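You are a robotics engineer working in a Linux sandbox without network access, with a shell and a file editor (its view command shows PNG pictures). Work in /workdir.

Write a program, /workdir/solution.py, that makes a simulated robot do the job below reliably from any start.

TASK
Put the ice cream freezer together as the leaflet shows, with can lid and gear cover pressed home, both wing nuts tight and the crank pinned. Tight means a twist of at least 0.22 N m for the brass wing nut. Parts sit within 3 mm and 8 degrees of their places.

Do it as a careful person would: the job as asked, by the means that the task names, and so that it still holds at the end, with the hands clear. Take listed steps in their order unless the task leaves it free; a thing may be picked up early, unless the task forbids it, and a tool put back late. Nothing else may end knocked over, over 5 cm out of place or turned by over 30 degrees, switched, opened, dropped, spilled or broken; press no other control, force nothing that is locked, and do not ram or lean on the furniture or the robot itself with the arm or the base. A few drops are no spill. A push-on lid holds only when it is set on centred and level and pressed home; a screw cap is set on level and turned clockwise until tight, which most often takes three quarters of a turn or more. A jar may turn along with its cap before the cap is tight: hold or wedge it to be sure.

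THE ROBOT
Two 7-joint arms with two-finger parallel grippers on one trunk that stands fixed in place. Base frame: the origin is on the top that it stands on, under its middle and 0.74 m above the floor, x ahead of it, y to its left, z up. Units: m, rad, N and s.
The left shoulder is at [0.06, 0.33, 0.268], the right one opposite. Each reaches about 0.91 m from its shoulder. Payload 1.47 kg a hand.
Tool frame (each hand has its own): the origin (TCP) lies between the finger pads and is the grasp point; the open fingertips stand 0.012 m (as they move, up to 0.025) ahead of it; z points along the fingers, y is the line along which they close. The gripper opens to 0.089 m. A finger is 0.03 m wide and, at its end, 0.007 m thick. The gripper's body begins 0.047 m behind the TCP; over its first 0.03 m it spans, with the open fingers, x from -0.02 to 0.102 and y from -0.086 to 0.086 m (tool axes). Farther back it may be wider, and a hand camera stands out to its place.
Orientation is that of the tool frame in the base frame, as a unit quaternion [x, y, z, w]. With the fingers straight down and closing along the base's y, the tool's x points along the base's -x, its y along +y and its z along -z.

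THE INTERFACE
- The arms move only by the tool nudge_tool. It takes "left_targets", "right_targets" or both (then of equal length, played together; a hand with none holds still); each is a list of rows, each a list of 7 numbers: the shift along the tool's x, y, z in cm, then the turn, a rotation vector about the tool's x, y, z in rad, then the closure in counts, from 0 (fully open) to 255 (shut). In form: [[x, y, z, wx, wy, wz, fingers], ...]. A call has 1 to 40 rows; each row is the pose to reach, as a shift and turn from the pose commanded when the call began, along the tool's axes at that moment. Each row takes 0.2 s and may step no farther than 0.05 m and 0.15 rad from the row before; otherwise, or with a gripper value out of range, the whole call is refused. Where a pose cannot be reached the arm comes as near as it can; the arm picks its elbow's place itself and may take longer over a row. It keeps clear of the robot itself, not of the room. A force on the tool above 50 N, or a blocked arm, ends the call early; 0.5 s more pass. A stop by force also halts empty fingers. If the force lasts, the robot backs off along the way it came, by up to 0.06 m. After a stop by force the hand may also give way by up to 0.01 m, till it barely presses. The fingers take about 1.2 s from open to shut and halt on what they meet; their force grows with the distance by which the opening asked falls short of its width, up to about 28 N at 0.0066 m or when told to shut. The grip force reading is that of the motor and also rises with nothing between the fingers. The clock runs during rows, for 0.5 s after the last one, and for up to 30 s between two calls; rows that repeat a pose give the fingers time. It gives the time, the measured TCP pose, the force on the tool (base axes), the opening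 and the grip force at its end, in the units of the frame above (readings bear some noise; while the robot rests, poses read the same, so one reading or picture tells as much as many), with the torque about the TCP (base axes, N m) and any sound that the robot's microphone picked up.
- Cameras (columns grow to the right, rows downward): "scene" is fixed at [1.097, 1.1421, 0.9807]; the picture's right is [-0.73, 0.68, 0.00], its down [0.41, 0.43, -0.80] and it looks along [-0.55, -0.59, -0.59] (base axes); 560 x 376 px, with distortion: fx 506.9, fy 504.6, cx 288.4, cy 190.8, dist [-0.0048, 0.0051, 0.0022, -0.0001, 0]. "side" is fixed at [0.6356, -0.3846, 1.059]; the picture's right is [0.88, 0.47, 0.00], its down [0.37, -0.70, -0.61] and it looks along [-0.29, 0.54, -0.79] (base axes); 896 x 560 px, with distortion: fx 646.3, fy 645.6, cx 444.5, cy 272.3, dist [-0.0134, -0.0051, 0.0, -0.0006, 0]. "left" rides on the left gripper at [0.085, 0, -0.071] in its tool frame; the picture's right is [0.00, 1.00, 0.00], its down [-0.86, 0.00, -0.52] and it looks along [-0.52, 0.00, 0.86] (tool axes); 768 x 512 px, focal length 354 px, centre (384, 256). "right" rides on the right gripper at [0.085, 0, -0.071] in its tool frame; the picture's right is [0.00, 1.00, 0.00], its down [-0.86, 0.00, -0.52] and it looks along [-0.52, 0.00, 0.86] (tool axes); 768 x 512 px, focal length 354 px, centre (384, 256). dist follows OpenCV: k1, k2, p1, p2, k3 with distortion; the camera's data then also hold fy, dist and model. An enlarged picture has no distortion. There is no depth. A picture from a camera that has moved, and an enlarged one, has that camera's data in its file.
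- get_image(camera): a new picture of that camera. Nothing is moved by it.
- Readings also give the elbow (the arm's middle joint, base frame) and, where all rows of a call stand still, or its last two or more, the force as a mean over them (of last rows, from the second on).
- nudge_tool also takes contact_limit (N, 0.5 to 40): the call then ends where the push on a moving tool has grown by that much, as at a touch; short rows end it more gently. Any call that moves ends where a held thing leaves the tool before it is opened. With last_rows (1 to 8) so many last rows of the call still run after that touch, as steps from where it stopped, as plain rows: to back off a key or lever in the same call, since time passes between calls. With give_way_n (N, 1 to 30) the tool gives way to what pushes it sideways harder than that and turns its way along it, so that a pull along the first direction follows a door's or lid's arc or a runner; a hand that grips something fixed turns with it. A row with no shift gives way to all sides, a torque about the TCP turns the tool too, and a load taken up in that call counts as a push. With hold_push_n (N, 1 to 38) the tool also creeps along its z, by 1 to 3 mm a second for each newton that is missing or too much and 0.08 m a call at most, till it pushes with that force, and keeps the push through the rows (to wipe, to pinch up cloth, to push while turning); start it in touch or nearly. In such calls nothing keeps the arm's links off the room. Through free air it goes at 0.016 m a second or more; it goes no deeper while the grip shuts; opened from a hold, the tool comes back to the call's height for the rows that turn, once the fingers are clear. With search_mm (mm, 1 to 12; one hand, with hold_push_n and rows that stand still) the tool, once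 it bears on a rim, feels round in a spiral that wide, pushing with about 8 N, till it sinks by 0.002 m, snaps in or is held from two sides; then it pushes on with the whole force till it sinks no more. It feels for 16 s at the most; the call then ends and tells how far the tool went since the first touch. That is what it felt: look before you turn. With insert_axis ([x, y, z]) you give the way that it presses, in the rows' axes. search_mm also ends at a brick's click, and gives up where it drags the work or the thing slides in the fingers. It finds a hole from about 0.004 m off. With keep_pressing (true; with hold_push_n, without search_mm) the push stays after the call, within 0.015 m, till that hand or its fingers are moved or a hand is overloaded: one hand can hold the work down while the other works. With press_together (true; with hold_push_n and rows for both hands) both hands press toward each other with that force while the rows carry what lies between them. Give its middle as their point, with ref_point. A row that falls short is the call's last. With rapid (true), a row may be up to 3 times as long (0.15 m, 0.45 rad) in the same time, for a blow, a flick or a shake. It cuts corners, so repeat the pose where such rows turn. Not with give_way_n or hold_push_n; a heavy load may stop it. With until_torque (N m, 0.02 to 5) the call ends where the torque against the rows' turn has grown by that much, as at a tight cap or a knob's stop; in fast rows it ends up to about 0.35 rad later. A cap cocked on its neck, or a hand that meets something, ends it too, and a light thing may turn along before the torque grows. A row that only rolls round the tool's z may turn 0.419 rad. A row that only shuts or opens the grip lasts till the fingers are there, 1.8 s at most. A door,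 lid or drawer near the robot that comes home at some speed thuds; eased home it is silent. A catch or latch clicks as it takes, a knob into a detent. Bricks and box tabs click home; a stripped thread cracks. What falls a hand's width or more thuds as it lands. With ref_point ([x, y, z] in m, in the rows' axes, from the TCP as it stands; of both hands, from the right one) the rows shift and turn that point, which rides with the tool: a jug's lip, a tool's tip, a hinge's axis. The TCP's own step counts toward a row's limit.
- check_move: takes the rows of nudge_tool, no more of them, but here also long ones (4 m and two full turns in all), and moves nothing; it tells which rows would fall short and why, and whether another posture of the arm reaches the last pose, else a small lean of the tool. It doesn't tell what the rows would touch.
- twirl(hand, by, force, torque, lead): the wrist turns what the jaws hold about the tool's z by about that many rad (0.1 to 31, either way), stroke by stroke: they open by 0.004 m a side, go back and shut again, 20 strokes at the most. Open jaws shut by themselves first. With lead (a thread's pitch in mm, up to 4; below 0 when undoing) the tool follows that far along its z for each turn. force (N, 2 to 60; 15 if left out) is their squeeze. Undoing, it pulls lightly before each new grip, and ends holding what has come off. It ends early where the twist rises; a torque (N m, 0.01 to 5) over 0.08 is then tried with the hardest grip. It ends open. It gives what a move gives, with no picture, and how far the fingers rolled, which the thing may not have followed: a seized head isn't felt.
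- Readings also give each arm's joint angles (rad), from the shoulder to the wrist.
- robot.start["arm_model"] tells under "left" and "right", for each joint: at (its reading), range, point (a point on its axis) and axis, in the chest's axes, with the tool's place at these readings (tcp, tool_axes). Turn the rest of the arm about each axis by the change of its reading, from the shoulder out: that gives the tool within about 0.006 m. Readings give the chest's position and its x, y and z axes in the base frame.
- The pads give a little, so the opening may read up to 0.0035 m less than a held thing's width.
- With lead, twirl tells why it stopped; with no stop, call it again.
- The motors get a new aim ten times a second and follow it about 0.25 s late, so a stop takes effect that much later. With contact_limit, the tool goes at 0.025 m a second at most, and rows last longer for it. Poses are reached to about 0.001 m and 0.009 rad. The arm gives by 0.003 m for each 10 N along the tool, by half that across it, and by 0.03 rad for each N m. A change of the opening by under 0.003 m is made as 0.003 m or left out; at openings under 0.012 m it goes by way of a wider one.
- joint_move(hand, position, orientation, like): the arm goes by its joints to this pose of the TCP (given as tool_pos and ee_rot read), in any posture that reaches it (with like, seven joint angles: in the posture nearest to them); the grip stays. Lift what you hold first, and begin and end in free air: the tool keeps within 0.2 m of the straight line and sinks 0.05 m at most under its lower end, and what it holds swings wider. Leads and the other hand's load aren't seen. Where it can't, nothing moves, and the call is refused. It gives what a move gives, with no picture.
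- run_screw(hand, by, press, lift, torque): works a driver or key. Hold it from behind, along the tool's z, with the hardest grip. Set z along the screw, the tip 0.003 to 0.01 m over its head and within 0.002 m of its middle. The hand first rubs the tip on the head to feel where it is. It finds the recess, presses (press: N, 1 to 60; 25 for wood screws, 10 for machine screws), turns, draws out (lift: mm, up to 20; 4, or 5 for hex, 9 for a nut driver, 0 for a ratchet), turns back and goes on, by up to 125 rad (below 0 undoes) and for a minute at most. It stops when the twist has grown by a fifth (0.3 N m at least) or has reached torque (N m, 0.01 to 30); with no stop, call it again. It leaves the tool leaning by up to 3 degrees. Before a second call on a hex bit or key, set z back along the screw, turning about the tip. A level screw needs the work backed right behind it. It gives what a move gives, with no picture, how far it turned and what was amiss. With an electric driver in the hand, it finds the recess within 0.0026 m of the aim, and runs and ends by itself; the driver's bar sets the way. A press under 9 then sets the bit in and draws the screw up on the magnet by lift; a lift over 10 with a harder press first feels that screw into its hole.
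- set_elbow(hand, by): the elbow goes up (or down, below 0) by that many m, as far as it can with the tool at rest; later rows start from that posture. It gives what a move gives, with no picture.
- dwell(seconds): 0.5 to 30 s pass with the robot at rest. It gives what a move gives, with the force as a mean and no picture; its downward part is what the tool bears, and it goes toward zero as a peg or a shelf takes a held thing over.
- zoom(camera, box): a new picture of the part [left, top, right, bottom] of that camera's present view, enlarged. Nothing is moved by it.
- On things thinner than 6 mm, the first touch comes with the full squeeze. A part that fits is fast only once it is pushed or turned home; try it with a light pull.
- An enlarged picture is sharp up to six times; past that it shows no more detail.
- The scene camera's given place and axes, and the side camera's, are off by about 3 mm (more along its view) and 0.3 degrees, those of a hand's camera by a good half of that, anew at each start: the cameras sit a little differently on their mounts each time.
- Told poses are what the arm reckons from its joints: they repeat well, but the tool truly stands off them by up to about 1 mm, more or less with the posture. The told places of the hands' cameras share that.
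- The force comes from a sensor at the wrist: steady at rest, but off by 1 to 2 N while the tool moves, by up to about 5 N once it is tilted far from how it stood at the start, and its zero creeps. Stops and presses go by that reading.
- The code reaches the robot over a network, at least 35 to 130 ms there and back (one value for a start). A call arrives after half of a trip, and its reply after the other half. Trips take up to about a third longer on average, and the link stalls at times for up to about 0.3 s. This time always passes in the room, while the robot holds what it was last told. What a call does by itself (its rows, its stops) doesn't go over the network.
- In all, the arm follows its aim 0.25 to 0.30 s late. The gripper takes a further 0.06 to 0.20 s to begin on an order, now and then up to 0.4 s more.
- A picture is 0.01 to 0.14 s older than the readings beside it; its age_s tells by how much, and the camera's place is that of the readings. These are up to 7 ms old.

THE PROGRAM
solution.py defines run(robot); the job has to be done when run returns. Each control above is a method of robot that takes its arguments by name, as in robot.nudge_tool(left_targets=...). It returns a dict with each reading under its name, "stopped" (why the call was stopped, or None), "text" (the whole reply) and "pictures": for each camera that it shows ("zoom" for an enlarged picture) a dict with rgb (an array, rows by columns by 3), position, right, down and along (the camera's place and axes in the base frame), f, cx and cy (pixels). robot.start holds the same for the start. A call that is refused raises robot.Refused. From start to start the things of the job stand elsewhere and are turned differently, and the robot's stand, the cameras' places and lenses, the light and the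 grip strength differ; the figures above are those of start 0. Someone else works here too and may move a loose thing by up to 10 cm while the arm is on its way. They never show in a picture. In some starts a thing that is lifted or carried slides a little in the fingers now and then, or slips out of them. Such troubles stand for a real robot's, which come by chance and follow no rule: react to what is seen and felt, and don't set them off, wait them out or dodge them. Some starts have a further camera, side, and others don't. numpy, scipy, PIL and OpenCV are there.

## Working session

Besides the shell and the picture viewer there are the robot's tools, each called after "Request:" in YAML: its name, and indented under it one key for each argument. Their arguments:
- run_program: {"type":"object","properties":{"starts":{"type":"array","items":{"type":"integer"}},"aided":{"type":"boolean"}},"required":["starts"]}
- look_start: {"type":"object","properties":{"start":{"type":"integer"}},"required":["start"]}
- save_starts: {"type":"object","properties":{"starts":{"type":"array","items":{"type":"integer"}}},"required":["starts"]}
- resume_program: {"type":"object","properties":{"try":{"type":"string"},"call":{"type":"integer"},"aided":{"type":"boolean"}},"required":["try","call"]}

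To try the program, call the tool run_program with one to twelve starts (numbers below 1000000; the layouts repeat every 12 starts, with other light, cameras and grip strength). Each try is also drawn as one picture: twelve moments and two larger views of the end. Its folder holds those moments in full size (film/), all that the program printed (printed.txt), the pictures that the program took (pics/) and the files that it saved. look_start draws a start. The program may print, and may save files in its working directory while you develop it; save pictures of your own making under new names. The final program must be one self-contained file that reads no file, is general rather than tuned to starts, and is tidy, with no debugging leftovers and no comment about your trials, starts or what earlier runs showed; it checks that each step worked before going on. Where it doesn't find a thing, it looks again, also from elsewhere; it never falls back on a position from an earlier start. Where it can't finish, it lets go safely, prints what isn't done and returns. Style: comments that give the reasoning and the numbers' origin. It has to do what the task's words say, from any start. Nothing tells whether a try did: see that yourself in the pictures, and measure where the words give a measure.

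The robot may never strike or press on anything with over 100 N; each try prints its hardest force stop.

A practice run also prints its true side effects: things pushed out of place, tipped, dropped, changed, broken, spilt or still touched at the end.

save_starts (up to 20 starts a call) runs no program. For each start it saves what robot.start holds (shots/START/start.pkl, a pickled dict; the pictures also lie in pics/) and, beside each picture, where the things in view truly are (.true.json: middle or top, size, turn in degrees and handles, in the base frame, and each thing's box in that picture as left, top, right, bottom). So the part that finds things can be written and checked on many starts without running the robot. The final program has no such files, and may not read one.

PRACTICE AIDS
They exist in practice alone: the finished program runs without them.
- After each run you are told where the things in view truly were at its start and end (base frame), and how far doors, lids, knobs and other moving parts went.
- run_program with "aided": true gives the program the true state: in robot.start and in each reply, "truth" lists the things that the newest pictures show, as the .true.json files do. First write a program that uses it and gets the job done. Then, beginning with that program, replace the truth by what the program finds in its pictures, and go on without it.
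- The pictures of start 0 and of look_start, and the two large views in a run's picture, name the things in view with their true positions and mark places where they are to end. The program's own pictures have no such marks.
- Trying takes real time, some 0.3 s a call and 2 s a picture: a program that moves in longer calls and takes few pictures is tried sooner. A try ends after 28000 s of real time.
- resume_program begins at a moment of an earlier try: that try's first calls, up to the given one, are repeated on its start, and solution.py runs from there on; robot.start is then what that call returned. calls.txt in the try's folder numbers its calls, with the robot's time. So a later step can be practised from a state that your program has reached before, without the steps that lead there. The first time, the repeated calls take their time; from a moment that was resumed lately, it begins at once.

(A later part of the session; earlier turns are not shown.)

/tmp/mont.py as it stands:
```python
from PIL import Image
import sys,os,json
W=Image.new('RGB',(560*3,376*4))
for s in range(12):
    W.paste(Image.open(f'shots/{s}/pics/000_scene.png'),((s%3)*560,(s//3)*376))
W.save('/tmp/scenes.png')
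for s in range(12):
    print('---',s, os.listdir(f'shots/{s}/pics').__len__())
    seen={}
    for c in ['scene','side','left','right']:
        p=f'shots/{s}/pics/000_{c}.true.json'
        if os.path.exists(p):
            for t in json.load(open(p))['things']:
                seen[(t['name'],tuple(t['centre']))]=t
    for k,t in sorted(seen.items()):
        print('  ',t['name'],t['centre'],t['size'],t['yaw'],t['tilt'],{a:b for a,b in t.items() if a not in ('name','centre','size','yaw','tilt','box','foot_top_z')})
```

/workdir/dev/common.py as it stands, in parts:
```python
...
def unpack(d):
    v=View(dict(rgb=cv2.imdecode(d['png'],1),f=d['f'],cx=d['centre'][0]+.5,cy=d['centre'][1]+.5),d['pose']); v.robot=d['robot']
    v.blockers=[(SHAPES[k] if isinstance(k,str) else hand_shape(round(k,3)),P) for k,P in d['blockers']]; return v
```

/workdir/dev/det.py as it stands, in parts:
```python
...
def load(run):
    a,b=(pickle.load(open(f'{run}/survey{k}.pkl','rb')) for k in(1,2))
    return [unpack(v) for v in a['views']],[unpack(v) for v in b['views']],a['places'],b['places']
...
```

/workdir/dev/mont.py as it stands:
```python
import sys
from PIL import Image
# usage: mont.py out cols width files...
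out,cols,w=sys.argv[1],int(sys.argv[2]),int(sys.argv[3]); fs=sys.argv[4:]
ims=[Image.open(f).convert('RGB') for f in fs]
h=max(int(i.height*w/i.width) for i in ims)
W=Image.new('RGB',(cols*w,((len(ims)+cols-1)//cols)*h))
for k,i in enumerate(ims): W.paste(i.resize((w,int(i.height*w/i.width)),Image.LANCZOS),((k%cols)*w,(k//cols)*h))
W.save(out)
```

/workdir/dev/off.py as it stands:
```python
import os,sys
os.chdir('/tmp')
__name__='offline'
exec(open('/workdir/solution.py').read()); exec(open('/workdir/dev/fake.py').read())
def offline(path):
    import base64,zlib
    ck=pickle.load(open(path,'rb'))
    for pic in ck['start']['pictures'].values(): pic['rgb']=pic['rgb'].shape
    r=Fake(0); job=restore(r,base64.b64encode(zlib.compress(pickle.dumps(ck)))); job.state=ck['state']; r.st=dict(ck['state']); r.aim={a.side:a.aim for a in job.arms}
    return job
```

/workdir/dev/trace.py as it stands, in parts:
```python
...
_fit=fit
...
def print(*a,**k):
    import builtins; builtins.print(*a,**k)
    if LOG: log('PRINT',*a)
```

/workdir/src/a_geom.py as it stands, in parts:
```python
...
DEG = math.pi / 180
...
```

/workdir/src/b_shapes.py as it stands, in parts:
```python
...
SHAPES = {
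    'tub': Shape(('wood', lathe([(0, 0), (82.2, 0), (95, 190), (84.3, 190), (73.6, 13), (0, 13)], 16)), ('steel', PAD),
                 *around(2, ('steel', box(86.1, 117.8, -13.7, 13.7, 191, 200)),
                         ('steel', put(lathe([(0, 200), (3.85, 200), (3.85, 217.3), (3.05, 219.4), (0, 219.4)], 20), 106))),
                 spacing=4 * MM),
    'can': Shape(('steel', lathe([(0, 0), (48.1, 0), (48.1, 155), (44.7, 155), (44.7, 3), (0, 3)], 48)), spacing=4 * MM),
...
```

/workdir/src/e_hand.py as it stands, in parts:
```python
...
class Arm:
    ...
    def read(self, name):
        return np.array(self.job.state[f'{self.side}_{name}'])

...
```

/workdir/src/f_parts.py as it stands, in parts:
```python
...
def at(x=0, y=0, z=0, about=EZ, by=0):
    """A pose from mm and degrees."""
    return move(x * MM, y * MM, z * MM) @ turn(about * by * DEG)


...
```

```bash
cd /workdir; grep -E "fit#.* (locate|sight|line_up) " runs/02*/log.txt | grep -E "q=\[0\.[0-3]|q=\[0\.4[0-2]" | sed 's/runs.//; s/.log.txt//' | cut -c1-150
```

```text
020_start0:  fit#15 locate dasher n=2 q=[0.3  0.52] d= [-0.68 -0.19 -0.2 ] r= [-0.07  0.18  0.54]
020_start0:  fit#21 locate dasher n=1 q=[0.42] d= [ 0.66 -0.2  -0.11] r= [ 0.01 -0.03 -0.93]
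020_start0:  fit#31 line_up dasher n=4 q=[0.36 0.51 0.55 0.52] d= [-1.34  0.68  0.52] r= [0.24 0.19 0.81]
020_start0:  fit#50 locate nut n=1 q=[0.36] d= [-1.72  0.36 -0.07] r= [-0.14  0.07 -3.18]
020_start0:  fit#51 locate nut n=2 q=[0.28 0.39] d= [-0.59 -0.49 -0.5 ] r= [-0.18  0.09  0.3 ]
020_start0:  fit#68 locate nut n=1 q=[0.33] d= [ 0.05  0.84 -0.03] r= [-0.14  0.04 -3.82]
020_start0:  fit#72 sight tub n=2 q=[0.24 0.75] d= [0.64 0.02 0.05] r= [-0.   0.  -0.1]
020_start2:  fit#62 locate nut n=1 q=[0.36] d= [ 2.21  0.33 -0.12] r= [ 0.12 -0.07 -2.75]
020_start2:  fit#63 locate nut n=2 q=[0.39 0.38] d= [ 0.51  0.17 -0.26] r= [-0.03  0.07  2.3 ]
020_start2:  fit#78 locate nut n=1 q=[0.37] d= [-1.75  0.87 -0.11] r= [-0.    0.01  1.9 ]
020_start2:  fit#79 locate nut n=2 q=[0.37 0.39] d= [ 0.24  0.4  -0.56] r= [ 0.01 -0.07 -0.  ]
020_start2:  fit#90 locate nut n=1 q=[0.37] d= [0.08 0.25 0.1 ] r= [0.08 0.11 1.73]
020_start2:  fit#91 locate nut n=2 q=[0.36 0.2 ] d= [-0.05 -0.04 -0.2 ] r= [ 0.1  -0.07  0.58]
020_start7:  fit#18 sight can n=2 q=[0.29 0.77] d= [ 0.59  2.33 -0.35] r= [0.01 0.   0.  ]
023_start7:  fit#12 locate nut n=2 q=[0.11 0.74] d= [0.95 0.46 0.23] r= [-0.05 -0.02  0.01]
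023_start7:  fit#36 locate gear n=1 q=[0.09] d= [ 0.58 -3.18  0.07] r= [-0.04  0.01  0.  ]
023_start7:  fit#37 locate gear n=1 q=[0.17] d= [3.39 4.22 0.01] r= [-0.02  0.06  0.  ]
023_start7:  fit#38 locate gear n=1 q=[0.19] d= [ 3.99  3.84 -0.04] r= [ 0.06 -0.   -0.  ]
023_start7:  fit#39 locate gear n=1 q=[0.09] d= [-1.95 -0.19  0.04] r= [0.02 0.03 0.  ]
023_start7:  fit#40 locate gear n=1 q=[0.19] d= [ 2.06  4.25 -0.01] r= [ 0.02  0.03 -0.  ]
023_start7:  fit#41 locate gear n=1 q=[0.11] d= [-2.79 -1.76  0.06] r= [-0.11 -0.   -0.  ]
024_start7:  fit#8 locate gear n=2 q=[0.28 0.76] d= [-0.38 -0.08 -0.1 ] r= [-0.02 -0.14  0.  ]
024_start7:  fit#12 line_up dasher n=4 q=[0.08 0.48 0.53 0.5 ] d= [-0.08  0.   -0.24] r= [-0.06 -0.23 -0.02]
026_start7:  fit#5 sight frame n=4 q=[0.39 0.2  0.71 0.58] d= [-0.62  0.79  0.14] r= [0.03 0.02 0.89]
026_start7:  fit#18 locate crank n=1 q=[0.35] d= [ 7.71 -0.04  0.33] r= [-0.2  -0.4   0.27]
026_start7:  fit#19 locate crank n=1 q=[0.36] d= [0.32 0.11 0.13] r= [-0.18 -0.45 -0.64]
026_start7:  fit#30 locate crank n=1 q=[0.34] d= [ 4.39  4.55 -0.52] r= [ 0.13  0.07 -1.53]
026_start7:  fit#31 locate crank n=1 q=[0.29] d= [-0.18 -0.25  0.07] r= [-0.02  0.07  0.47]
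026_start7:  fit#32 locate crank n=1 q=[0.37] d= [ 0.08  1.13 -0.46] r= [-0.05  0.15 -0.54]
026_start7:  fit#33 locate crank n=1 q=[0.3] d= [-0.16 -0.28 -0.05] r= [0.01 0.06 0.4 ]
026_start7:  fit#34 locate crank n=1 q=[0.3] d= [ 0.86  1.15 -0.3 ] r= [-0.08 -0.09  0.05]
026_start7:  fit#35 locate crank n=1 q=[0.29] d= [-0.97 -0.41 -0.54] r= [-0.01  0.13 -0.03]
026_start7:  fit#36 locate crank n=1 q=[0.38] d= [ 0.15  1.3  -0.2 ] r= [-0.24  0.18  0.53]
026_start7:  fit#37 locate crank n=1 q=[0.29] d= [-0.26 -0.28 -0.45] r= [ 0.07  0.3  -0.14]
026_start7:  fit#38 locate crank n=1 q=[0.39] d= [ 0.02  0.89 -0.41] r= [-0.09  0.23  0.6 ]
026_start7:  fit#39 locate crank n=1 q=[0.32] d= [-0.17 -0.24  0.06] r= [-0.01  0.11 -0.07]
027_start7:  fit#1 locate crank n=1 q=[0.36] d= [7.23 0.39 0.26] r= [-0.16 -0.58 -0.08]
027_start7:  fit#2 locate crank n=1 q=[0.38] d= [0.94 0.63 0.  ] r= [ 0.06 -0.31 -1.09]
029_start7:  fit#5 sight frame n=2 q=[0.41 0.81] d= [ 1.31 -0.77  0.29] r= [ 0.02 -0.03  0.42]
```

```bash
cd /workdir/runs; python3 ../dev/mont.py /tmp/m.png 3 520 020_start0/f050_nut.jpg 020_start0/f068_nut.jpg 020_start2/f062_nut.jpg 020_start2/f078_nut.jpg 020_start2/f090_nut.jpg 027_start7/f002_crank.jpg
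```

```text
(no output)
```

View /tmp/m.png

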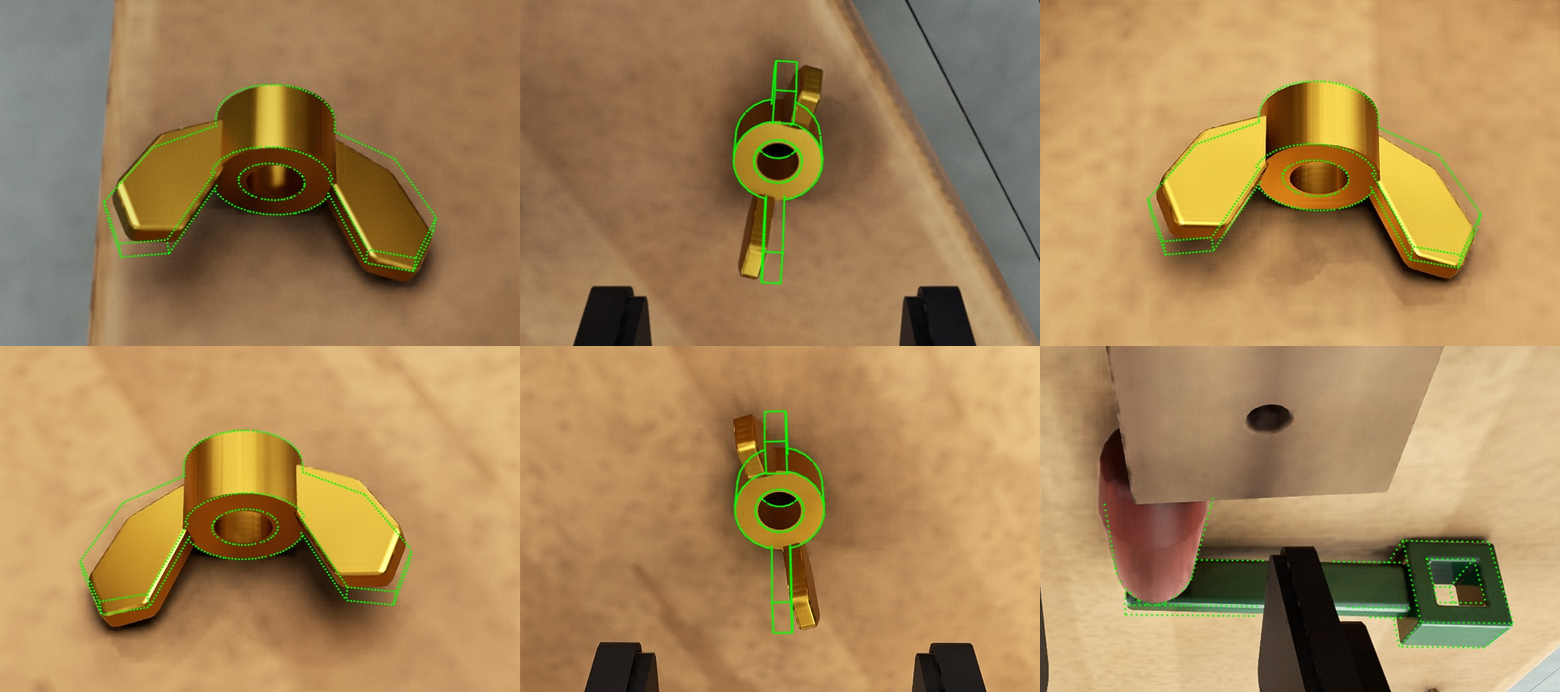

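```bash
cd /workdir; cat > /tmp/w.py <<'E'
exec(open('/workdir/dev/off.py').read())
import glob
for f in sorted(glob.glob('/workdir/runs/02[0-3]*/f*.pkl')):
    d=pickle.load(open(f,'rb'))
    if d['name']!='nut' or d['who']!='locate' or abs(d['T'][2,2])>.5: continue
    views=[unpack(v) for v in d['views']]; out=[]
    for tilt in (-17,0,17):
        g=d['T']@at(by=tilt); T,q=_fit(SHAPES['nut'],g,views,(.003,.003,.0007,.05,.05,.06)); out.append((q.mean(),T))
    q,T=max(out,key=lambda o:o[0]); print(f[14:],d['q'].round(2),[round(o[0],2) for o in out],'x_z %.1f z_z %.1f'%(math.asin(T[2,0])/DEG,math.asin(T[2,2])/DEG),'h %.1f'%(T[2,3]*1e3))
E
python3 /tmp/w.py
```

```text
020_start0/f044.pkl [0.83] [np.float64(0.45), np.float64(0.86), np.float64(0.52)] x_z 0.5 z_z -0.7 h 8.8
020_start0/f045.pkl [0.79 0.73] [np.float64(0.45), np.float64(0.78), np.float64(0.46)] x_z 0.5 z_z -0.7 h 8.4
020_start0/f050.pkl [0.36] [np.float64(0.77), np.float64(0.3), np.float64(0.3)] x_z -16.8 z_z -0.7 h 8.7
020_start0/f051.pkl [0.28 0.39] [np.float64(0.59), np.float64(0.32), np.float64(0.29)] x_z -17.2 z_z -0.1 h 8.1
020_start2/f056.pkl [0.84] [np.float64(0.55), np.float64(0.86), np.float64(0.56)] x_z 0.4 z_z -0.2 h 9.3
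020_start2/f057.pkl [0.87 0.78] [np.float64(0.48), np.float64(0.84), np.float64(0.51)] x_z 0.5 z_z -0.3 h 9.2
020_start2/f062.pkl [0.36] [np.float64(0.79), np.float64(0.43), np.float64(0.3)] x_z -17.4 z_z 0.3 h 8.6
020_start2/f063.pkl [0.39 0.38] [np.float64(0.68), np.float64(0.39), np.float64(0.32)] x_z -17.6 z_z 0.6 h 8.1
020_start2/f072.pkl [0.91] [np.float64(0.5), np.float64(0.89), np.float64(0.52)] x_z 0.1 z_z -0.6 h 9.0
020_start2/f073.pkl [0.76 0.69] [np.float64(0.47), np.float64(0.72), np.float64(0.43)] x_z -0.2 z_z -1.1 h 9.7
020_start2/f078.pkl [0.37] [np.float64(0.31), np.float64(0.31), np.float64(0.79)] x_z 17.0 z_z 0.2 h 8.5
020_start2/f079.pkl [0.37 0.39] [np.float64(0.32), np.float64(0.65), np.float64(0.8)] x_z 16.2 z_z 0.0 h 8.0
020_start4/f040.pkl [0.82] [np.float64(0.46), np.float64(0.82), np.float64(0.42)] x_z -0.1 z_z -0.3 h 9.2
020_start4/f041.pkl [0.81 0.83] [np.float64(0.46), np.float64(0.83), np.float64(0.52)] x_z -0.9 z_z -0.2 h 8.8
020_start7/f046.pkl [0.81] [np.float64(0.37), np.float64(0.79), np.float64(0.36)] x_z -0.0 z_z 0.3 h 8.5
020_start7/f047.pkl [0.58 0.78] [np.float64(0.44), np.float64(0.68), np.float64(0.38)] x_z 0.1 z_z 0.1 h 8.6
023_start7/f001.pkl [0.8] [np.float64(0.33), np.float64(0.82), np.float64(0.38)] x_z -0.2 z_z 0.2 h 8.5
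023_start7/f002.pkl [0.82 0.29] [np.float64(0.31), np.float64(0.55), np.float64(0.34)] x_z -0.4 z_z 0.2 h 8.3
023_start7/f003.pkl [0.82] [np.float64(0.48), np.float64(0.83), np.float64(0.42)] x_z 0.2 z_z 0.2 h 9.0
023_start7/f004.pkl [0.78 0.8 ] [np.float64(0.45), np.float64(0.79), np.float64(0.43)] x_z -0.3 z_z 0.2 h 8.8
```

```bash
cd /workdir; sed -n '/INSTALL nut 1/,$p' runs/020_start0/log.txt | cut -c1-190 | head -60;  sed -n '/INSTALL nut 1/,$p' runs/020_start2/log.txt | grep -v "inspect" | cut -c1-190 | head -50
```

```text
#### INSTALL nut 1
PLAN nut 1 cost 14.9 left grip 5 stop [484. 398.   9.] 6.2s
218 t=377.4 jaws l [267.4 288.  307.2] F [-0.2 -1.2 -0.1] M [ 0.17 -0.02  0.  ] w=59.2  
219 t=379.6 travel l [479.3 409.4 214.5] F [-0.6 -1.1  0.1] M [ 0.18 -0.11  0.02] w=59.2  
220 t=380.9 travel l [479.2 408.7  95. ] F [ 0.  -1.  -0.1] M [ 0.14 -0.01  0.01] w=59.2  
  fit#44 locate nut n=1 q=[0.83] d= [-4.87  0.86  0.06] r= [ 0.08 -0.1  -2.17]
222 t=382.2 fetch l [474.6 410.4  60.3] F [-0.2 -1.   0. ] M [ 0.15 -0.04  0.01] w=59.2  
  fit#45 locate nut n=2 q=[0.79 0.73] d= [-0.1  -0.14 -0.57] r= [-0.13 -0.24 -0.35]
224 t=385.1 fetch l [474.4 410.8  24.4] F [-0.3 -1.   0.1] M [ 0.14 -0.04  0.01] w=59.2 {'contact_limit': 6} 
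225 t=387.1 jaws l [474.2 410.8  24.6] F [-0.2 -1.3  0.1] M [ 0.18 -0.02  0.02] w=48.0  
226 t=388.6 lift l [473.8 410.3  64. ] F [-0.6 -1.1 -0.3] M [ 0.16 -0.08  0.02] w=48.0  
  fit#46 inspect nut n=1 q=[0.68] d= [-0.21 -0.42  0.09] r= [ 0.08  0.27 -0.14]
  fit#47 inspect nut n=1 q=[0.7] d= [-0.36 -0.41  0.28] r= [ 0.18  0.48 -0.1 ]
228 t=393.9 travel l [483.9 415.   64.7] F [-0.4 -1.  -0.2] M [ 0.17 -0.06  0.  ] w=48.0  
229 t=394.9 travel l [483.7 415.1  64.8] F [-0.3 -0.8 -0.1] M [ 0.13 -0.04  0.01] w=48.0  
230 t=395.8 travel l [483.7 415.   64.7] F [-0.4 -1.3 -0.2] M [ 0.21 -0.06  0.01] w=48.0  
  fit#48 inspect nut n=1 q=[0.69] d= [-0.01 -0.06 -0.01] r= [-0.11  0.15  0.15]
  fit#49 inspect nut n=1 q=[0.72] d= [-0.15 -0.08  0.17] r= [0.05 0.77 0.24]
232 t=397.4 lay l [484.3 415.1  30.6] F [-0.3 -1.  -0.2] M [ 0.17 -0.04  0.01] w=48.0  
233 t=399.8 lay l [484.4 415.2  24.8] F [-0.3 -0.9  0.3] M [ 0.14 -0.03  0.  ] w=48.0 {'contact_limit': 3} stopped in row 9 (left hand): the force on the tool changed by as much as was asked
234 t=401.1 jaws l [484.4 415.2  24.8] F [-0.3 -0.9  0.3] M [ 0.15 -0.05  0.  ] w=59.2  
235 t=402.8 release l [483.8 415.   44.6] F [-0.6 -1.2 -0.1] M [ 0.19 -0.07  0.  ] w=59.2  
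236 t=403.8 release l [483.8 414.1  94.4] F [-0.6 -1.2  0.1] M [ 0.17 -0.08  0.  ] w=59.2  
PLAN nut 1 cost 10.2 left grip 3 stop [484. 410.   0.] 1.5s
237 t=406.2 jaws l [484.1 414.3  94.2] F [-0.5 -1.1  0.2] M [ 0.16 -0.07  0.  ] w=59.2  
238 t=408.5 travel l [484.3 489.3 118.1] F [ 0.4 -1.4 -0.1] M [0.1  0.02 0.06] w=59.2  
239 t=409.5 travel l [484.3 489.2  58.3] F [ 0.2 -0.9 -0.1] M [0.07 0.01 0.09] w=59.2  
  fit#50 locate nut n=1 q=[0.36] d= [-1.72  0.36 -0.07] r= [-0.14  0.07 -3.18]
241 t=410.8 fetch l [485.2 457.8  41.9] F [ 0.4 -1.5  0. ] M [0.12 0.03 0.05] w=59.2  
  fit#51 locate nut n=2 q=[0.28 0.39] d= [-0.59 -0.49 -0.5 ] r= [-0.18  0.09  0.3 ]
243 t=413.7 fetch l [482.9 426.8  24.5] F [ 0.5 -1.4 -0.1] M [0.09 0.03 0.04] w=59.2 {'contact_limit': 6} 
244 t=415.8 jaws l [482.9 427.1  24.6] F [ 0.3 -1.4  0.1] M [0.07 0.01 0.08] w=46.8  
245 t=417.4 lift l [482.6 427.   65. ] F [ 0.3 -1.5 -0.5] M [0.09 0.02 0.06] w=46.8  
  fit#52 inspect nut n=1 q=[0.43] d= [-0.13 -0.66  0.03] r= [0.1  0.39 0.11]
  fit#53 inspect nut n=1 q=[0.44] d= [-0.72 -0.68  0.5 ] r= [0.18 1.68 0.07]
  fit#54 inspect nut n=1 q=[0.42] d= [-1.77 -0.65  0.81] r= [ 0.14 -4.95  0.13]
  fit#55 inspect nut n=1 q=[0.45] d= [-1.32 -0.74  2.42] r= [0.03 9.21 0.27]
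  fit#56 inspect nut n=1 q=[0.42] d= [-3.88  0.07  0.01] r= [-0.12 -2.26  0.1 ]
  fit#57 inspect nut n=1 q=[0.26] d= [ 1.96 -0.38  4.85] r= [0.12 7.02 0.05]
  fit#58 inspect nut n=1 q=[0.3] d= [-5.12 -0.15 -3.6 ] r= [-0.11  3.53  0.27]
  fit#59 inspect nut n=1 q=[0.22] d= [ 3.46 -0.3   5.88] r= [0.04 5.86 0.08]
247 t=422.3 travel l [455.8 402.8  72.5] F [ 0.  -1.4 -0.1] M [ 0.17 -0.02 -0.04] w=46.8  
248 t=423.4 travel l [455.8 402.8  72.4] F [ 0.3 -1.6 -0.1] M [ 0.2   0.01 -0.08] w=46.8  
249 t=427.1 travel l [497.7 401.5 128.3] F [-0.5 -1.4  0. ] M [ 0.17 -0.08 -0.12] w=46.8  
250 t=428.1 travel l [498.1 401.3 128.6] F [-0.6 -1.1 -0.1] M [ 0.14 -0.08 -0.12] w=46.8  
251 t=429.6 travel l [498.1 401.2  68.3] F [-0.8 -1.1 -0.1] M [ 0.15 -0.11 -0.12] w=46.8  
  fit#60 inspect nut n=1 q=[0.33] d= [ 0.14  0.1  -0.07] r= [-0.18 -0.06  0.1 ]
  fit#61 inspect nut n=1 q=[0.39] d= [-1.45  0.03  2.24] r= [ 0.04 -0.27 -0.03]
  fit#62 inspect nut n=1 q=[0.39] d= [-1.08  0.13 -1.07] r= [-0.14 -1.04  0.02]
  fit#63 inspect nut n=1 q=[0.42] d= [-1.28  0.02  2.77] r= [ 0.01  7.98 -0.02]
  fit#64 inspect nut n=1 q=[0.37] d= [-4.97  0.34  1.19] r= [-0.21 -1.37  0.03]
  fit#65 inspect nut n=1 q=[0.34] d= [ 3.35 -0.1   2.88] r= [ 0.12  7.85 -0.05]
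  fit#66 inspect nut n=1 q=[0.3] d= [-4.87  0.29 -2.92] r= [ 0.11 -0.02 -0.21]
  fit#67 inspect nut n=1 q=[0.16] d= [ 5.03 -0.11  4.9 ] r= [0.03 7.3  0.01]
253 t=431.9 lay l [498.4 401.9  34.7] F [-0.5 -1.1 -0.2] M [ 0.14 -0.07 -0.11] w=46.8  
254 t=434.5 lay l [498.6 401.9  28.8] F [-1.  -1.5  0.7] M [ 0.18 -0.06 -0.12] w=46.8 {'contact_limit': 3} stopped in row 10 (left hand): the force on the tool changed by as much as was aske
255 t=435.8 jaws l [498.6 401.9  28.8] F [-0.6 -1.4  0.1] M [ 0.18 -0.08 -0.12] w=59.2  
256 t=437.5 release l [506.1 397.   46.6] F [-0.6 -1.2 -0.2] M [ 0.17 -0.06 -0.12] w=59.2  
257 t=438.6 release l [526.9 384.1  89.9] F [-0.6 -1.2 -0.1] M [ 0.16 -0.04 -0.11] w=59.2  
PLAN nut 1 cost 6.1 left grip 0 stop False 0.5s
#### INSTALL nut 1
PLAN nut 1 cost 14.2 right grip 5 stop [428. 142.   9.] 11.4s
185 t=341.7 travel l [392.3 481.8 346.7] F [ 0.3  0.  -0.2] M [ 0.    0.04 -0.01] w=27.3  
186 t=343.6 travel l [285.2 759.1 380.7] F [ 0.5 -0.3 -0.1] M [0.05 0.07 0.01] w=27.3  
187 t=345.5 jaws r [ 458.7 -559.5  455.7] F [0.2 0.  0.1] M [0.   0.05 0.  ] w=59.5  
188 t=347.9 travel r [ 606.4 -225.4  289.1] F [ 0.5  0.3 -0.4] M [-0.05  0.07  0.01] w=59.5  
189 t=349.5 travel r [422.1 127.8  95.3] F [-0.1  0.2 -0.4] M [-0.03 -0.01  0.02] w=59.5  
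  fit#56 locate nut n=1 q=[0.84] d= [0.15 0.93 0.04] r= [-0.11 -0.08 -1.27]
191 t=351.4 fetch r [422.9 130.9  60.1] F [ 0.3 -0.2  0.3] M [0.04 0.05 0.02] w=59.5  
  fit#57 locate nut n=2 q=[0.87 0.78] d= [-0.02  0.04 -0.08] r= [-0.27 -0.12  0.18]
193 t=354.0 fetch r [423.1 130.8  25.1] F [ 0.1 -0.2 -0.3] M [0.03 0.03 0.02] w=59.5 {'contact_limit': 6} 
194 t=355.9 jaws r [423.1 130.7  25.3] F [-0.1  0.   0.1] M [-0.01  0.01  0.02] w=48.1  
195 t=357.5 lift r [422.6 130.5  65.3] F [ 0.   0.3 -0.5] M [-0.04  0.    0.01] w=48.1  
197 t=362.1 travel r [509.  143.  150.2] F [-0.1  0.4 -0.7] M [-0.03  0.    0.  ] w=48.1  
198 t=363.0 travel r [509.3 143.1 150.7] F [-0.2 -0.1 -0.9] M [ 0.03 -0.03 -0.01] w=48.1  
199 t=364.8 travel r [438.5 129.9  76.5] F [-0.2  0.2 -0.7] M [-0.03  0.    0.  ] w=48.1  
200 t=365.7 travel r [439.  129.5  76.6] F [ 0.3  0.1 -0.4] M [-0.01  0.05  0.01] w=48.1  
201 t=366.6 travel r [427.7 125.9  65.9] F [ 0.   0.  -0.8] M [0.   0.01 0.01] w=48.1  
202 t=367.4 travel r [427.8 125.6  65.4] F [-0.3  0.4 -0.1] M [-0.06 -0.03  0.  ] w=48.1  
204 t=368.8 lay r [427.8 125.5  31.6] F [ 0.4 -0.1 -0.7] M [0.   0.08 0.02] w=48.1  
205 t=371.3 lay r [427.7 125.8  25.5] F [ 0.  -0.1  0.5] M [-0.03  0.04  0.02] w=48.1 {'contact_limit': 3} stopped in row 9 (right hand): the force on the tool changed by as much as was aske
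206 t=372.5 jaws r [427.7 125.8  25.4] F [ 0.1  0.  -0.1] M [0.   0.02 0.02] w=59.3  
207 t=374.1 release r [427.6 125.3  45.6] F [ 0.2  0.1 -0.6] M [-0.02  0.04 -0.01] w=59.3  
208 t=375.1 release r [427.  124.9  94.4] F [-0.9 -1.8 -1.9] M [ 0.01 -0.1   0.1 ] w=59.3  
PLAN nut 1 cost 9.4 right grip 3 stop [428. 130.   0.] 2.2s
209 t=378.0 jaws r [426.8 125.   94.4] F [ 0.5 -4.  -2.5] M [0.16 0.05 0.02] w=59.3  
210 t=379.8 travel r [397.4  86.3  44.5] F [-0.1 -0.1 -0.1] M [ 0.01 -0.02  0.  ] w=59.3  
211 t=381.7 travel r [492.6  24.6 206.9] F [0.4 0.3 0.2] M [-0.05  0.04  0.03] w=59.3  
212 t=384.2 travel r [427.2  51.7  58. ] F [0.6 0.5 0.3] M [-0.05  0.04  0.08] w=59.3  
  fit#62 locate nut n=1 q=[0.36] d= [ 2.21  0.33 -0.12] r= [ 0.12 -0.07 -2.75]
214 t=385.4 fetch r [427.4  83.2  41.4] F [1.  0.1 0.3] M [-0.04  0.08  0.12] w=59.3  
  fit#63 locate nut n=2 q=[0.39 0.38] d= [ 0.51  0.17 -0.26] r= [-0.03  0.07  2.3 ]
216 t=388.0 fetch r [429.5 114.   25.4] F [ 0.4  0.1 -0.3] M [0.06 0.02 0.04] w=59.3 {'contact_limit': 6} 
217 t=389.9 jaws r [429.6 113.8  25.5] F [ 0.5  0.2 -0.2] M [0.06 0.03 0.07] w=47.3  
218 t=391.5 lift r [429.9 114.   65.5] F [ 0.7  0.  -0.4] M [0.02 0.04 0.09] w=47.3  
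220 t=397.3 travel r [433.5 118.6 128.6] F [ 0.4  0.  -0.3] M [0.04 0.02 0.05] w=14.8  stopped in row 4 (right hand): the held thing left the tool; the commanded pose is now the measured one
PRINT the nut 1 is not where it was
221 t=399.6 travel r [433.4  98.4 266.6] F [ 0.4  0.3 -0.6] M [0.   0.04 0.03] w=0.0  
   JOINTS [ 0.777  0.065 -0.037  2.     0.576  0.773 -1.182] asked [ 0.678  0.067  0.065  2.     0.57   0.773 -1.182]
222 t=401.8 jaws r [433.3  98.7 265.9] F [-0.1  0.4 -0.6] M [ 0.   -0.02 -0.01] w=88.9  
224 t=403.2 travel r [338.6  99.1 272.3] F [ 0.1 -0.3 -0.4] M [0.06 0.   0.01] w=88.9  
225 t=404.0 jaws r [338.6  99.2 272.4] F [0.1 0.2 0.1] M [-0.04  0.01  0.  ] w=88.9  
  detect nut 1 2 False  0.2s
227 t=406.1 travel r [407.7  16.5 263.5] F [ 0.4  0.2 -0.1] M [0.   0.04 0.03] w=88.9  
228 t=406.9 jaws r [407.9  16.3 263.3] F [ 0.4  0.  -0.3] M [0.04 0.02 0.03] w=88.9  
  detect nut 1 3 False  0.4s
230 t=409.4 travel r [504.7 109.7 280.6] F [ 0.3  0.3 -0.2] M [-0.04  0.06  0.02] w=88.9  
231 t=410.2 jaws r [504.3 109.8 280.7] F [ 0.2  0.1 -0.2] M [-0.01  0.03  0.01] w=88.9  
  detect nut 1 4 True [445.  87.   9.] 0.4s
PLAN nut 1 cost 11.8 right grip 5 stop [451.  98.   9.] 7.8s
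```

```bash
cd /workdir; grep -h "RESULT\|SHORT" runs/02*/log.txt | sort | cut -c1-120; grep -h -A8 "hold_push_n': 38" runs/020_start7/log.txt runs/026_start7/log.txt | cut -c1-250; cat runs/022_start7/log.txt | cut -c1-210 | head -40
```

```text
RESULT can in tub [ 0.1  1.2 24.1] [ 0.2  0.1 30.1]
RESULT can in tub [ 0.3 -1.  23.9] [-0.3  0.3 30.1]
RESULT can in tub [ 1.  -1.  24.2] [-0.2 -0.3 60.2]
RESULT can in tub [ 1.3  1.6 24.9] [ 0.3 -0.2 29.8]
RESULT cover in frame [ 0.1  0.4 26.6] [  0.4  -0.3 -90.1]
RESULT crank in frame [  0.3 109.3  19.4] [0.  0.2 0.3]
RESULT dasher in can [ 0.2 -1.1  3.6] [   0.    -0.  -151.2]
RESULT dasher in can [-0.3 -0.5  4.8] [  -0.3    0.1 -117.7]
RESULT dasher in can [-0.4 -0.2  4.1] [  -0.2   -0.1 -119.8]
RESULT dasher in can [0.3 0.7 4.2] [ 0.1 -0.4 87.3]
RESULT frame in tub [  0.2  -0.1 201.5] [-0.4  0.1 -0.3]
RESULT frame in tub [  0.6   0.2 200.6] [-0.1 -0.2 -0.3]
RESULT frame in tub [ -0.2  -0.1 200.2] [-0.   0.4  0. ]
RESULT frame in tub [ -0.7  -0.1 200.4] [-0.   0.4 -0.1]
RESULT gear in frame [ 0.  -0.3 10.5] [ -0.1  -0.  -90.2]
RESULT lid in can [  0.2   0.3 146.4] [-0.2  0.   0.3]
RESULT lid in can [  0.3  -0.3 146.3] [-0.   0.1 -0.1]
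RESULT lid in can [ -0.3  -0.6 145.6] [-0.2  0.  -0.3]
RESULT lid in can [ -0.5  -0.4 146.1] [  0.1  -0.2 -89.9]
RESULT nut 2 in tub [105.8   0.1 209. ] [  0.5   0.2 102.1]
RESULT pin in frame [  0.8 126.7   4.1] [ -0.9  -0.2 179.9]
SHORT can -0.3122 lean [0. 0. 0.]
SHORT can -0.3966 lean [0. 0. 0.]
SHORT can 0.09115 lean [0. 0. 0.]
SHORT can 0.9547 lean [0. 0. 0.]
SHORT cover 1.079 lean [0. 0. 0.]
SHORT crank -0.1822 lean [0. 0. 0.]
SHORT crank 18.92 lean [0. 0. 0.]
SHORT crank 32.75 lean [0. 0. 0.]
SHORT crank 33.04 lean [0. 0. 0.]
SHORT dasher -0.3152 lean [0. 0. 0.]
SHORT dasher 0.1262 lean [0. 0. 0.]
SHORT dasher 0.229 lean [0. 0. 0.]
SHORT dasher 0.8814 lean [0. 0. 0.]
SHORT frame 0.4534 lean [ 1.6 -0.7  0. ]
SHORT frame 0.466 lean [1.1 0.5 0. ]
SHORT frame 0.626 lean [ 0.7 -1.4  0. ]
SHORT frame 1.142 lean [ 1.  -1.2  0. ]
SHORT gear 0.325 lean [0.7 0.6 0. ]
SHORT gear 5.962 lean [0.6 0.8 0. ]
SHORT gear 6.131 lean [0.5 0.5 0. ]
SHORT gear 6.464 lean [1.5 0.6 0. ]
SHORT lid 1.043 lean [-0.  -0.7  0. ]
SHORT lid 1.373 lean [ 0.7 -0.4  0. ]
SHORT lid 1.736 lean [0.2 0.3 0. ]
SHORT lid 1.785 lean [ 0.1 -0.9  0. ]
SHORT nut 1 7.448 lean [0. 0. 0.]
SHORT nut 1 8.051 lean [0. 0. 0.]
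SHORT nut 1 8.055 lean [0. 0. 0.]
SHORT nut 1 8.51 lean [0. 0. 0.]
SHORT nut 2 7.193 lean [0. 0. 0.]
SHORT pin 0.7639 lean [0. 0. 0.]
SHORT pin 2.031 lean [0. 0. 0.]
138 t=252.8 press l [279.7 210.  208. ] F [-12.3   6.1  38.2] M [0.25 0.5  0.12] w=26.0 {'hold_push_n': 38} heard: snap
139 t=253.6 press l [279.3 210.3 207.9] F [-11.8   4.   36. ] M [0.17 0.47 0.11] w=26.0  
140 t=255.6 jaws l [278.6 210.6 207.6] F [0.1 0.  0.1] M [ 0.01  0.04 -0.01] w=34.4  
141 t=257.8 release l [277.5 211.4 209.5] F [ 0.   0.  -0.1] M [ 0.    0.01 -0.02] w=33.6  
142 t=258.8 release l [277.4 211.3 259.7] F [-0.2  0.3  0.1] M [-0.03 -0.01 -0.02] w=33.6  
  fit#36 locate lid n=1 q=[0.77] d= [-1.71  1.66  1.47] r= [ 0.31  0.17 -0.  ]
RESULT lid in can [  0.2   0.3 146.4] [-0.2  0.   0.3]
== checkpoint afterlid call 143 wall 421s
#### INSTALL frame
--
530 t=953.3 press l [275.1 211.5 272.4] F [-15.6   8.5  36.7] M [ 0.23  0.33 -0.01] w=17.2 {'hold_push_n': 38} heard: snap
531 t=954.0 press l [275.1 211.5 272.4] F [-14.8   8.1  34.7] M [ 0.19  0.29 -0.01] w=17.2  
532 t=956.0 jaws l [275.  211.6 272.4] F [-0.2 -0.1  1.1] M [ 0.01 -0.01 -0.02] w=22.8  
533 t=957.9 release l [275.  211.5 274.5] F [-0.1 -0.1  1.2] M [ 0.02 -0.01 -0.02] w=22.8  
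534 t=958.9 release l [275.2 211.4 325.1] F [0.  0.  0.9] M [ 0.01  0.   -0.01] w=22.8  
  fit#17 locate cover n=1 q=[0.54] d= [-0.42  0.41  0.69] r= [0.24 0.26 0.  ]
RESULT cover in frame [ 0.1  0.4 26.6] [  0.4  -0.3 -90.1]
== checkpoint aftercover call 536 wall 185s
#### INSTALL crank
242 t=402.2 spin l [171.6 189.1 244.7] F [-0.1  0.   0.4] M [-0.12  0.01 -0.04] w=18.0 {'hold_push_n': 3, 'until_torque': 0.1} 
[ 1.763 -1.353 -0.483  2.744 -0.489  1.702 -1.888]
243 t=403.6 jaws l [171.7 189.2 244.5] F [-0.1  0.   0.3] M [-0.01 -0.02 -0.02] w=56.0  
  fit#1 run nut n=1 q=[0.74] d= [-0.17 -0.29 -0.79] r= [ 0.07 -0.19  0.49]
Z [171.8  189.06 217.44] [  0.148  -0.382 -18.134]
245 t=407.3 run l [172.4 189.2 238.1] F [-0.2  0.3  0.2] M [-0.05 -0.02 -0.03] w=56.0  
246 t=408.5 jaws l [171.5 189.1 237.9] F [-2.5 -0.9  0.9] M [-0.06  0.02 -0.04] w=16.4  stopped in row 1 (left hand): the held thing left the tool; the commanded pose is now the measured one
247 t=411.9 spin l [171.3 189.  236.9] F [-0.5 -0.2  0.5] M [-0.01  0.01  0.01] w=16.8 {'hold_push_n': 3, 'until_torque': 0.1} 
[ 1.723 -1.354 -0.483  2.773 -0.485  1.674 -1.916]
248 t=413.2 jaws l [171.3 189.  236.8] F [-0.2  0.1  0.4] M [-0.02 -0.02 -0.03] w=55.6  
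249 t=416.7 run l [172.2 189.2 238.2] F [0.  0.2 0.8] M [-0.04  0.01 -0.03] w=55.6  
250 t=418.3 jaws l [172.1 188.8 238.5] F [-1.2 -1.1  0.3] M [-0.03 -0.02 -0.02] w=16.8  
251 t=421.6 spin l [171.  189.  237.4] F [-5.2 -1.5  2.5] M [-0.02  0.01  0.01] w=16.8 {'hold_push_n': 3, 'until_torque': 0.1} 
[ 1.723 -1.349 -0.485  2.768 -0.482  1.674 -1.92 ]
252 t=423.6 jaws l [171.  189.  237.4] F [0.  0.  0.5] M [ 0.   -0.01 -0.03] w=55.6  
253 t=427.1 run l [172.  189.2 238.1] F [0.  0.1 0.5] M [-0.01  0.01 -0.02] w=55.6  
254 t=428.7 jaws l [171.7 189.  238.2] F [-1.  -0.6  0.8] M [-0.03  0.05 -0.01] w=16.8  
255 t=431.8 spin l [171.  189.5 237.2] F [-4.8 -1.4  2.7] M [0.04 0.19 0.01] w=16.8 {'hold_push_n': 3, 'until_torque': 0.1} 
[ 1.726 -1.356 -0.487  2.772 -0.483  1.676 -1.92 ]
256 t=433.8 jaws l [171.  189.5 237.1] F [0.  0.2 0.5] M [-0.02  0.01 -0.03] w=55.6  
  fit#2 run nut n=1 q=[0.72] d= [-0.03  0.13 -2.13] r= [-0.07 -0.   20.33]
Z [171.76 189.2  215.31] [ 0.144 -0.362  2.196]
258 t=437.4 run l [172.1 188.9 238.3] F [-0.2  0.3  0.3] M [-0.05 -0.03 -0.04] w=55.6  
259 t=439.2 jaws l [172.1 189.1 238.1] F [-0.2  0.   0.4] M [-0.07  0.05 -0.01] w=16.8  
260 t=442.1 spin l [170.6 189.4 236.9] F [-5.  -0.9  2.3] M [0.13 0.17 0.01] w=16.8 {'hold_push_n': 3, 'until_torque': 0.1} 
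[ 1.717 -1.353 -0.482  2.773 -0.48   1.672 -1.925]
261 t=443.9 jaws l [170.7 189.4 236.9] F [-0.1 -0.1  0.2] M [ 0.02  0.   -0.02] w=55.6  
262 t=447.4 run l [172.4 189.  237.8] F [-0.2  0.   0.6] M [ 0.01 -0.02 -0.02] w=55.6  
263 t=449.4 jaws l [172.6 189.  237.8] F [0.8 1.4 0.5] M [-0.01  0.   -0.03] w=16.8  
264 t=453.2 spin l [169.9 189.9 236.9] F [-6.4  3.1  2.7] M [0.04 0.21 0.  ] w=16.8 {'hold_push_n': 3, 'until_torque': 0.1} 
[ 1.721 -1.351 -0.48   2.772 -0.478  1.676 -1.918]
265 t=455.0 jaws l [169.9 190.  236.9] F [0.  0.  0.3] M [-0.01  0.   -0.02] w=56.0  
266 t=458.5 run l [172.6 189.  238. ] F [0.  0.  0.4] M [ 0.02  0.01 -0.03] w=56.0  
267 t=460.1 jaws l [172.  189.2 238.1] F [0.2 0.2 0.3] M [ 0.01  0.06 -0.02] w=16.8  
268 t=463.4 spin l [170.3 189.7 237.1] F [-8.5 -0.2  2.4] M [ 0.14  0.16 -0.01] w=16.8 {'hold_push_n': 3, 'until_torque': 0.1} 
[ 1.719 -1.347 -0.483  2.77  -0.478  1.676 -1.923]
269 t=465.2 jaws l [170.3 189.7 237.1] F [0.1 0.1 0.3] M [-0.01  0.03 -0.03] w=56.0  
  fit#3 run nut n=1 q=[0.72] d= [-0.04  0.03 -2.34] r= [-0.05  0.05 -0.02]
Z [171.71 189.22 212.97] [ 0.094 -0.314  2.173]
271 t=468.9 run l [172.4 189.  237.8] F [0.1 0.  0.4] M [ 0.    0.02 -0.01] w=56.0  
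```

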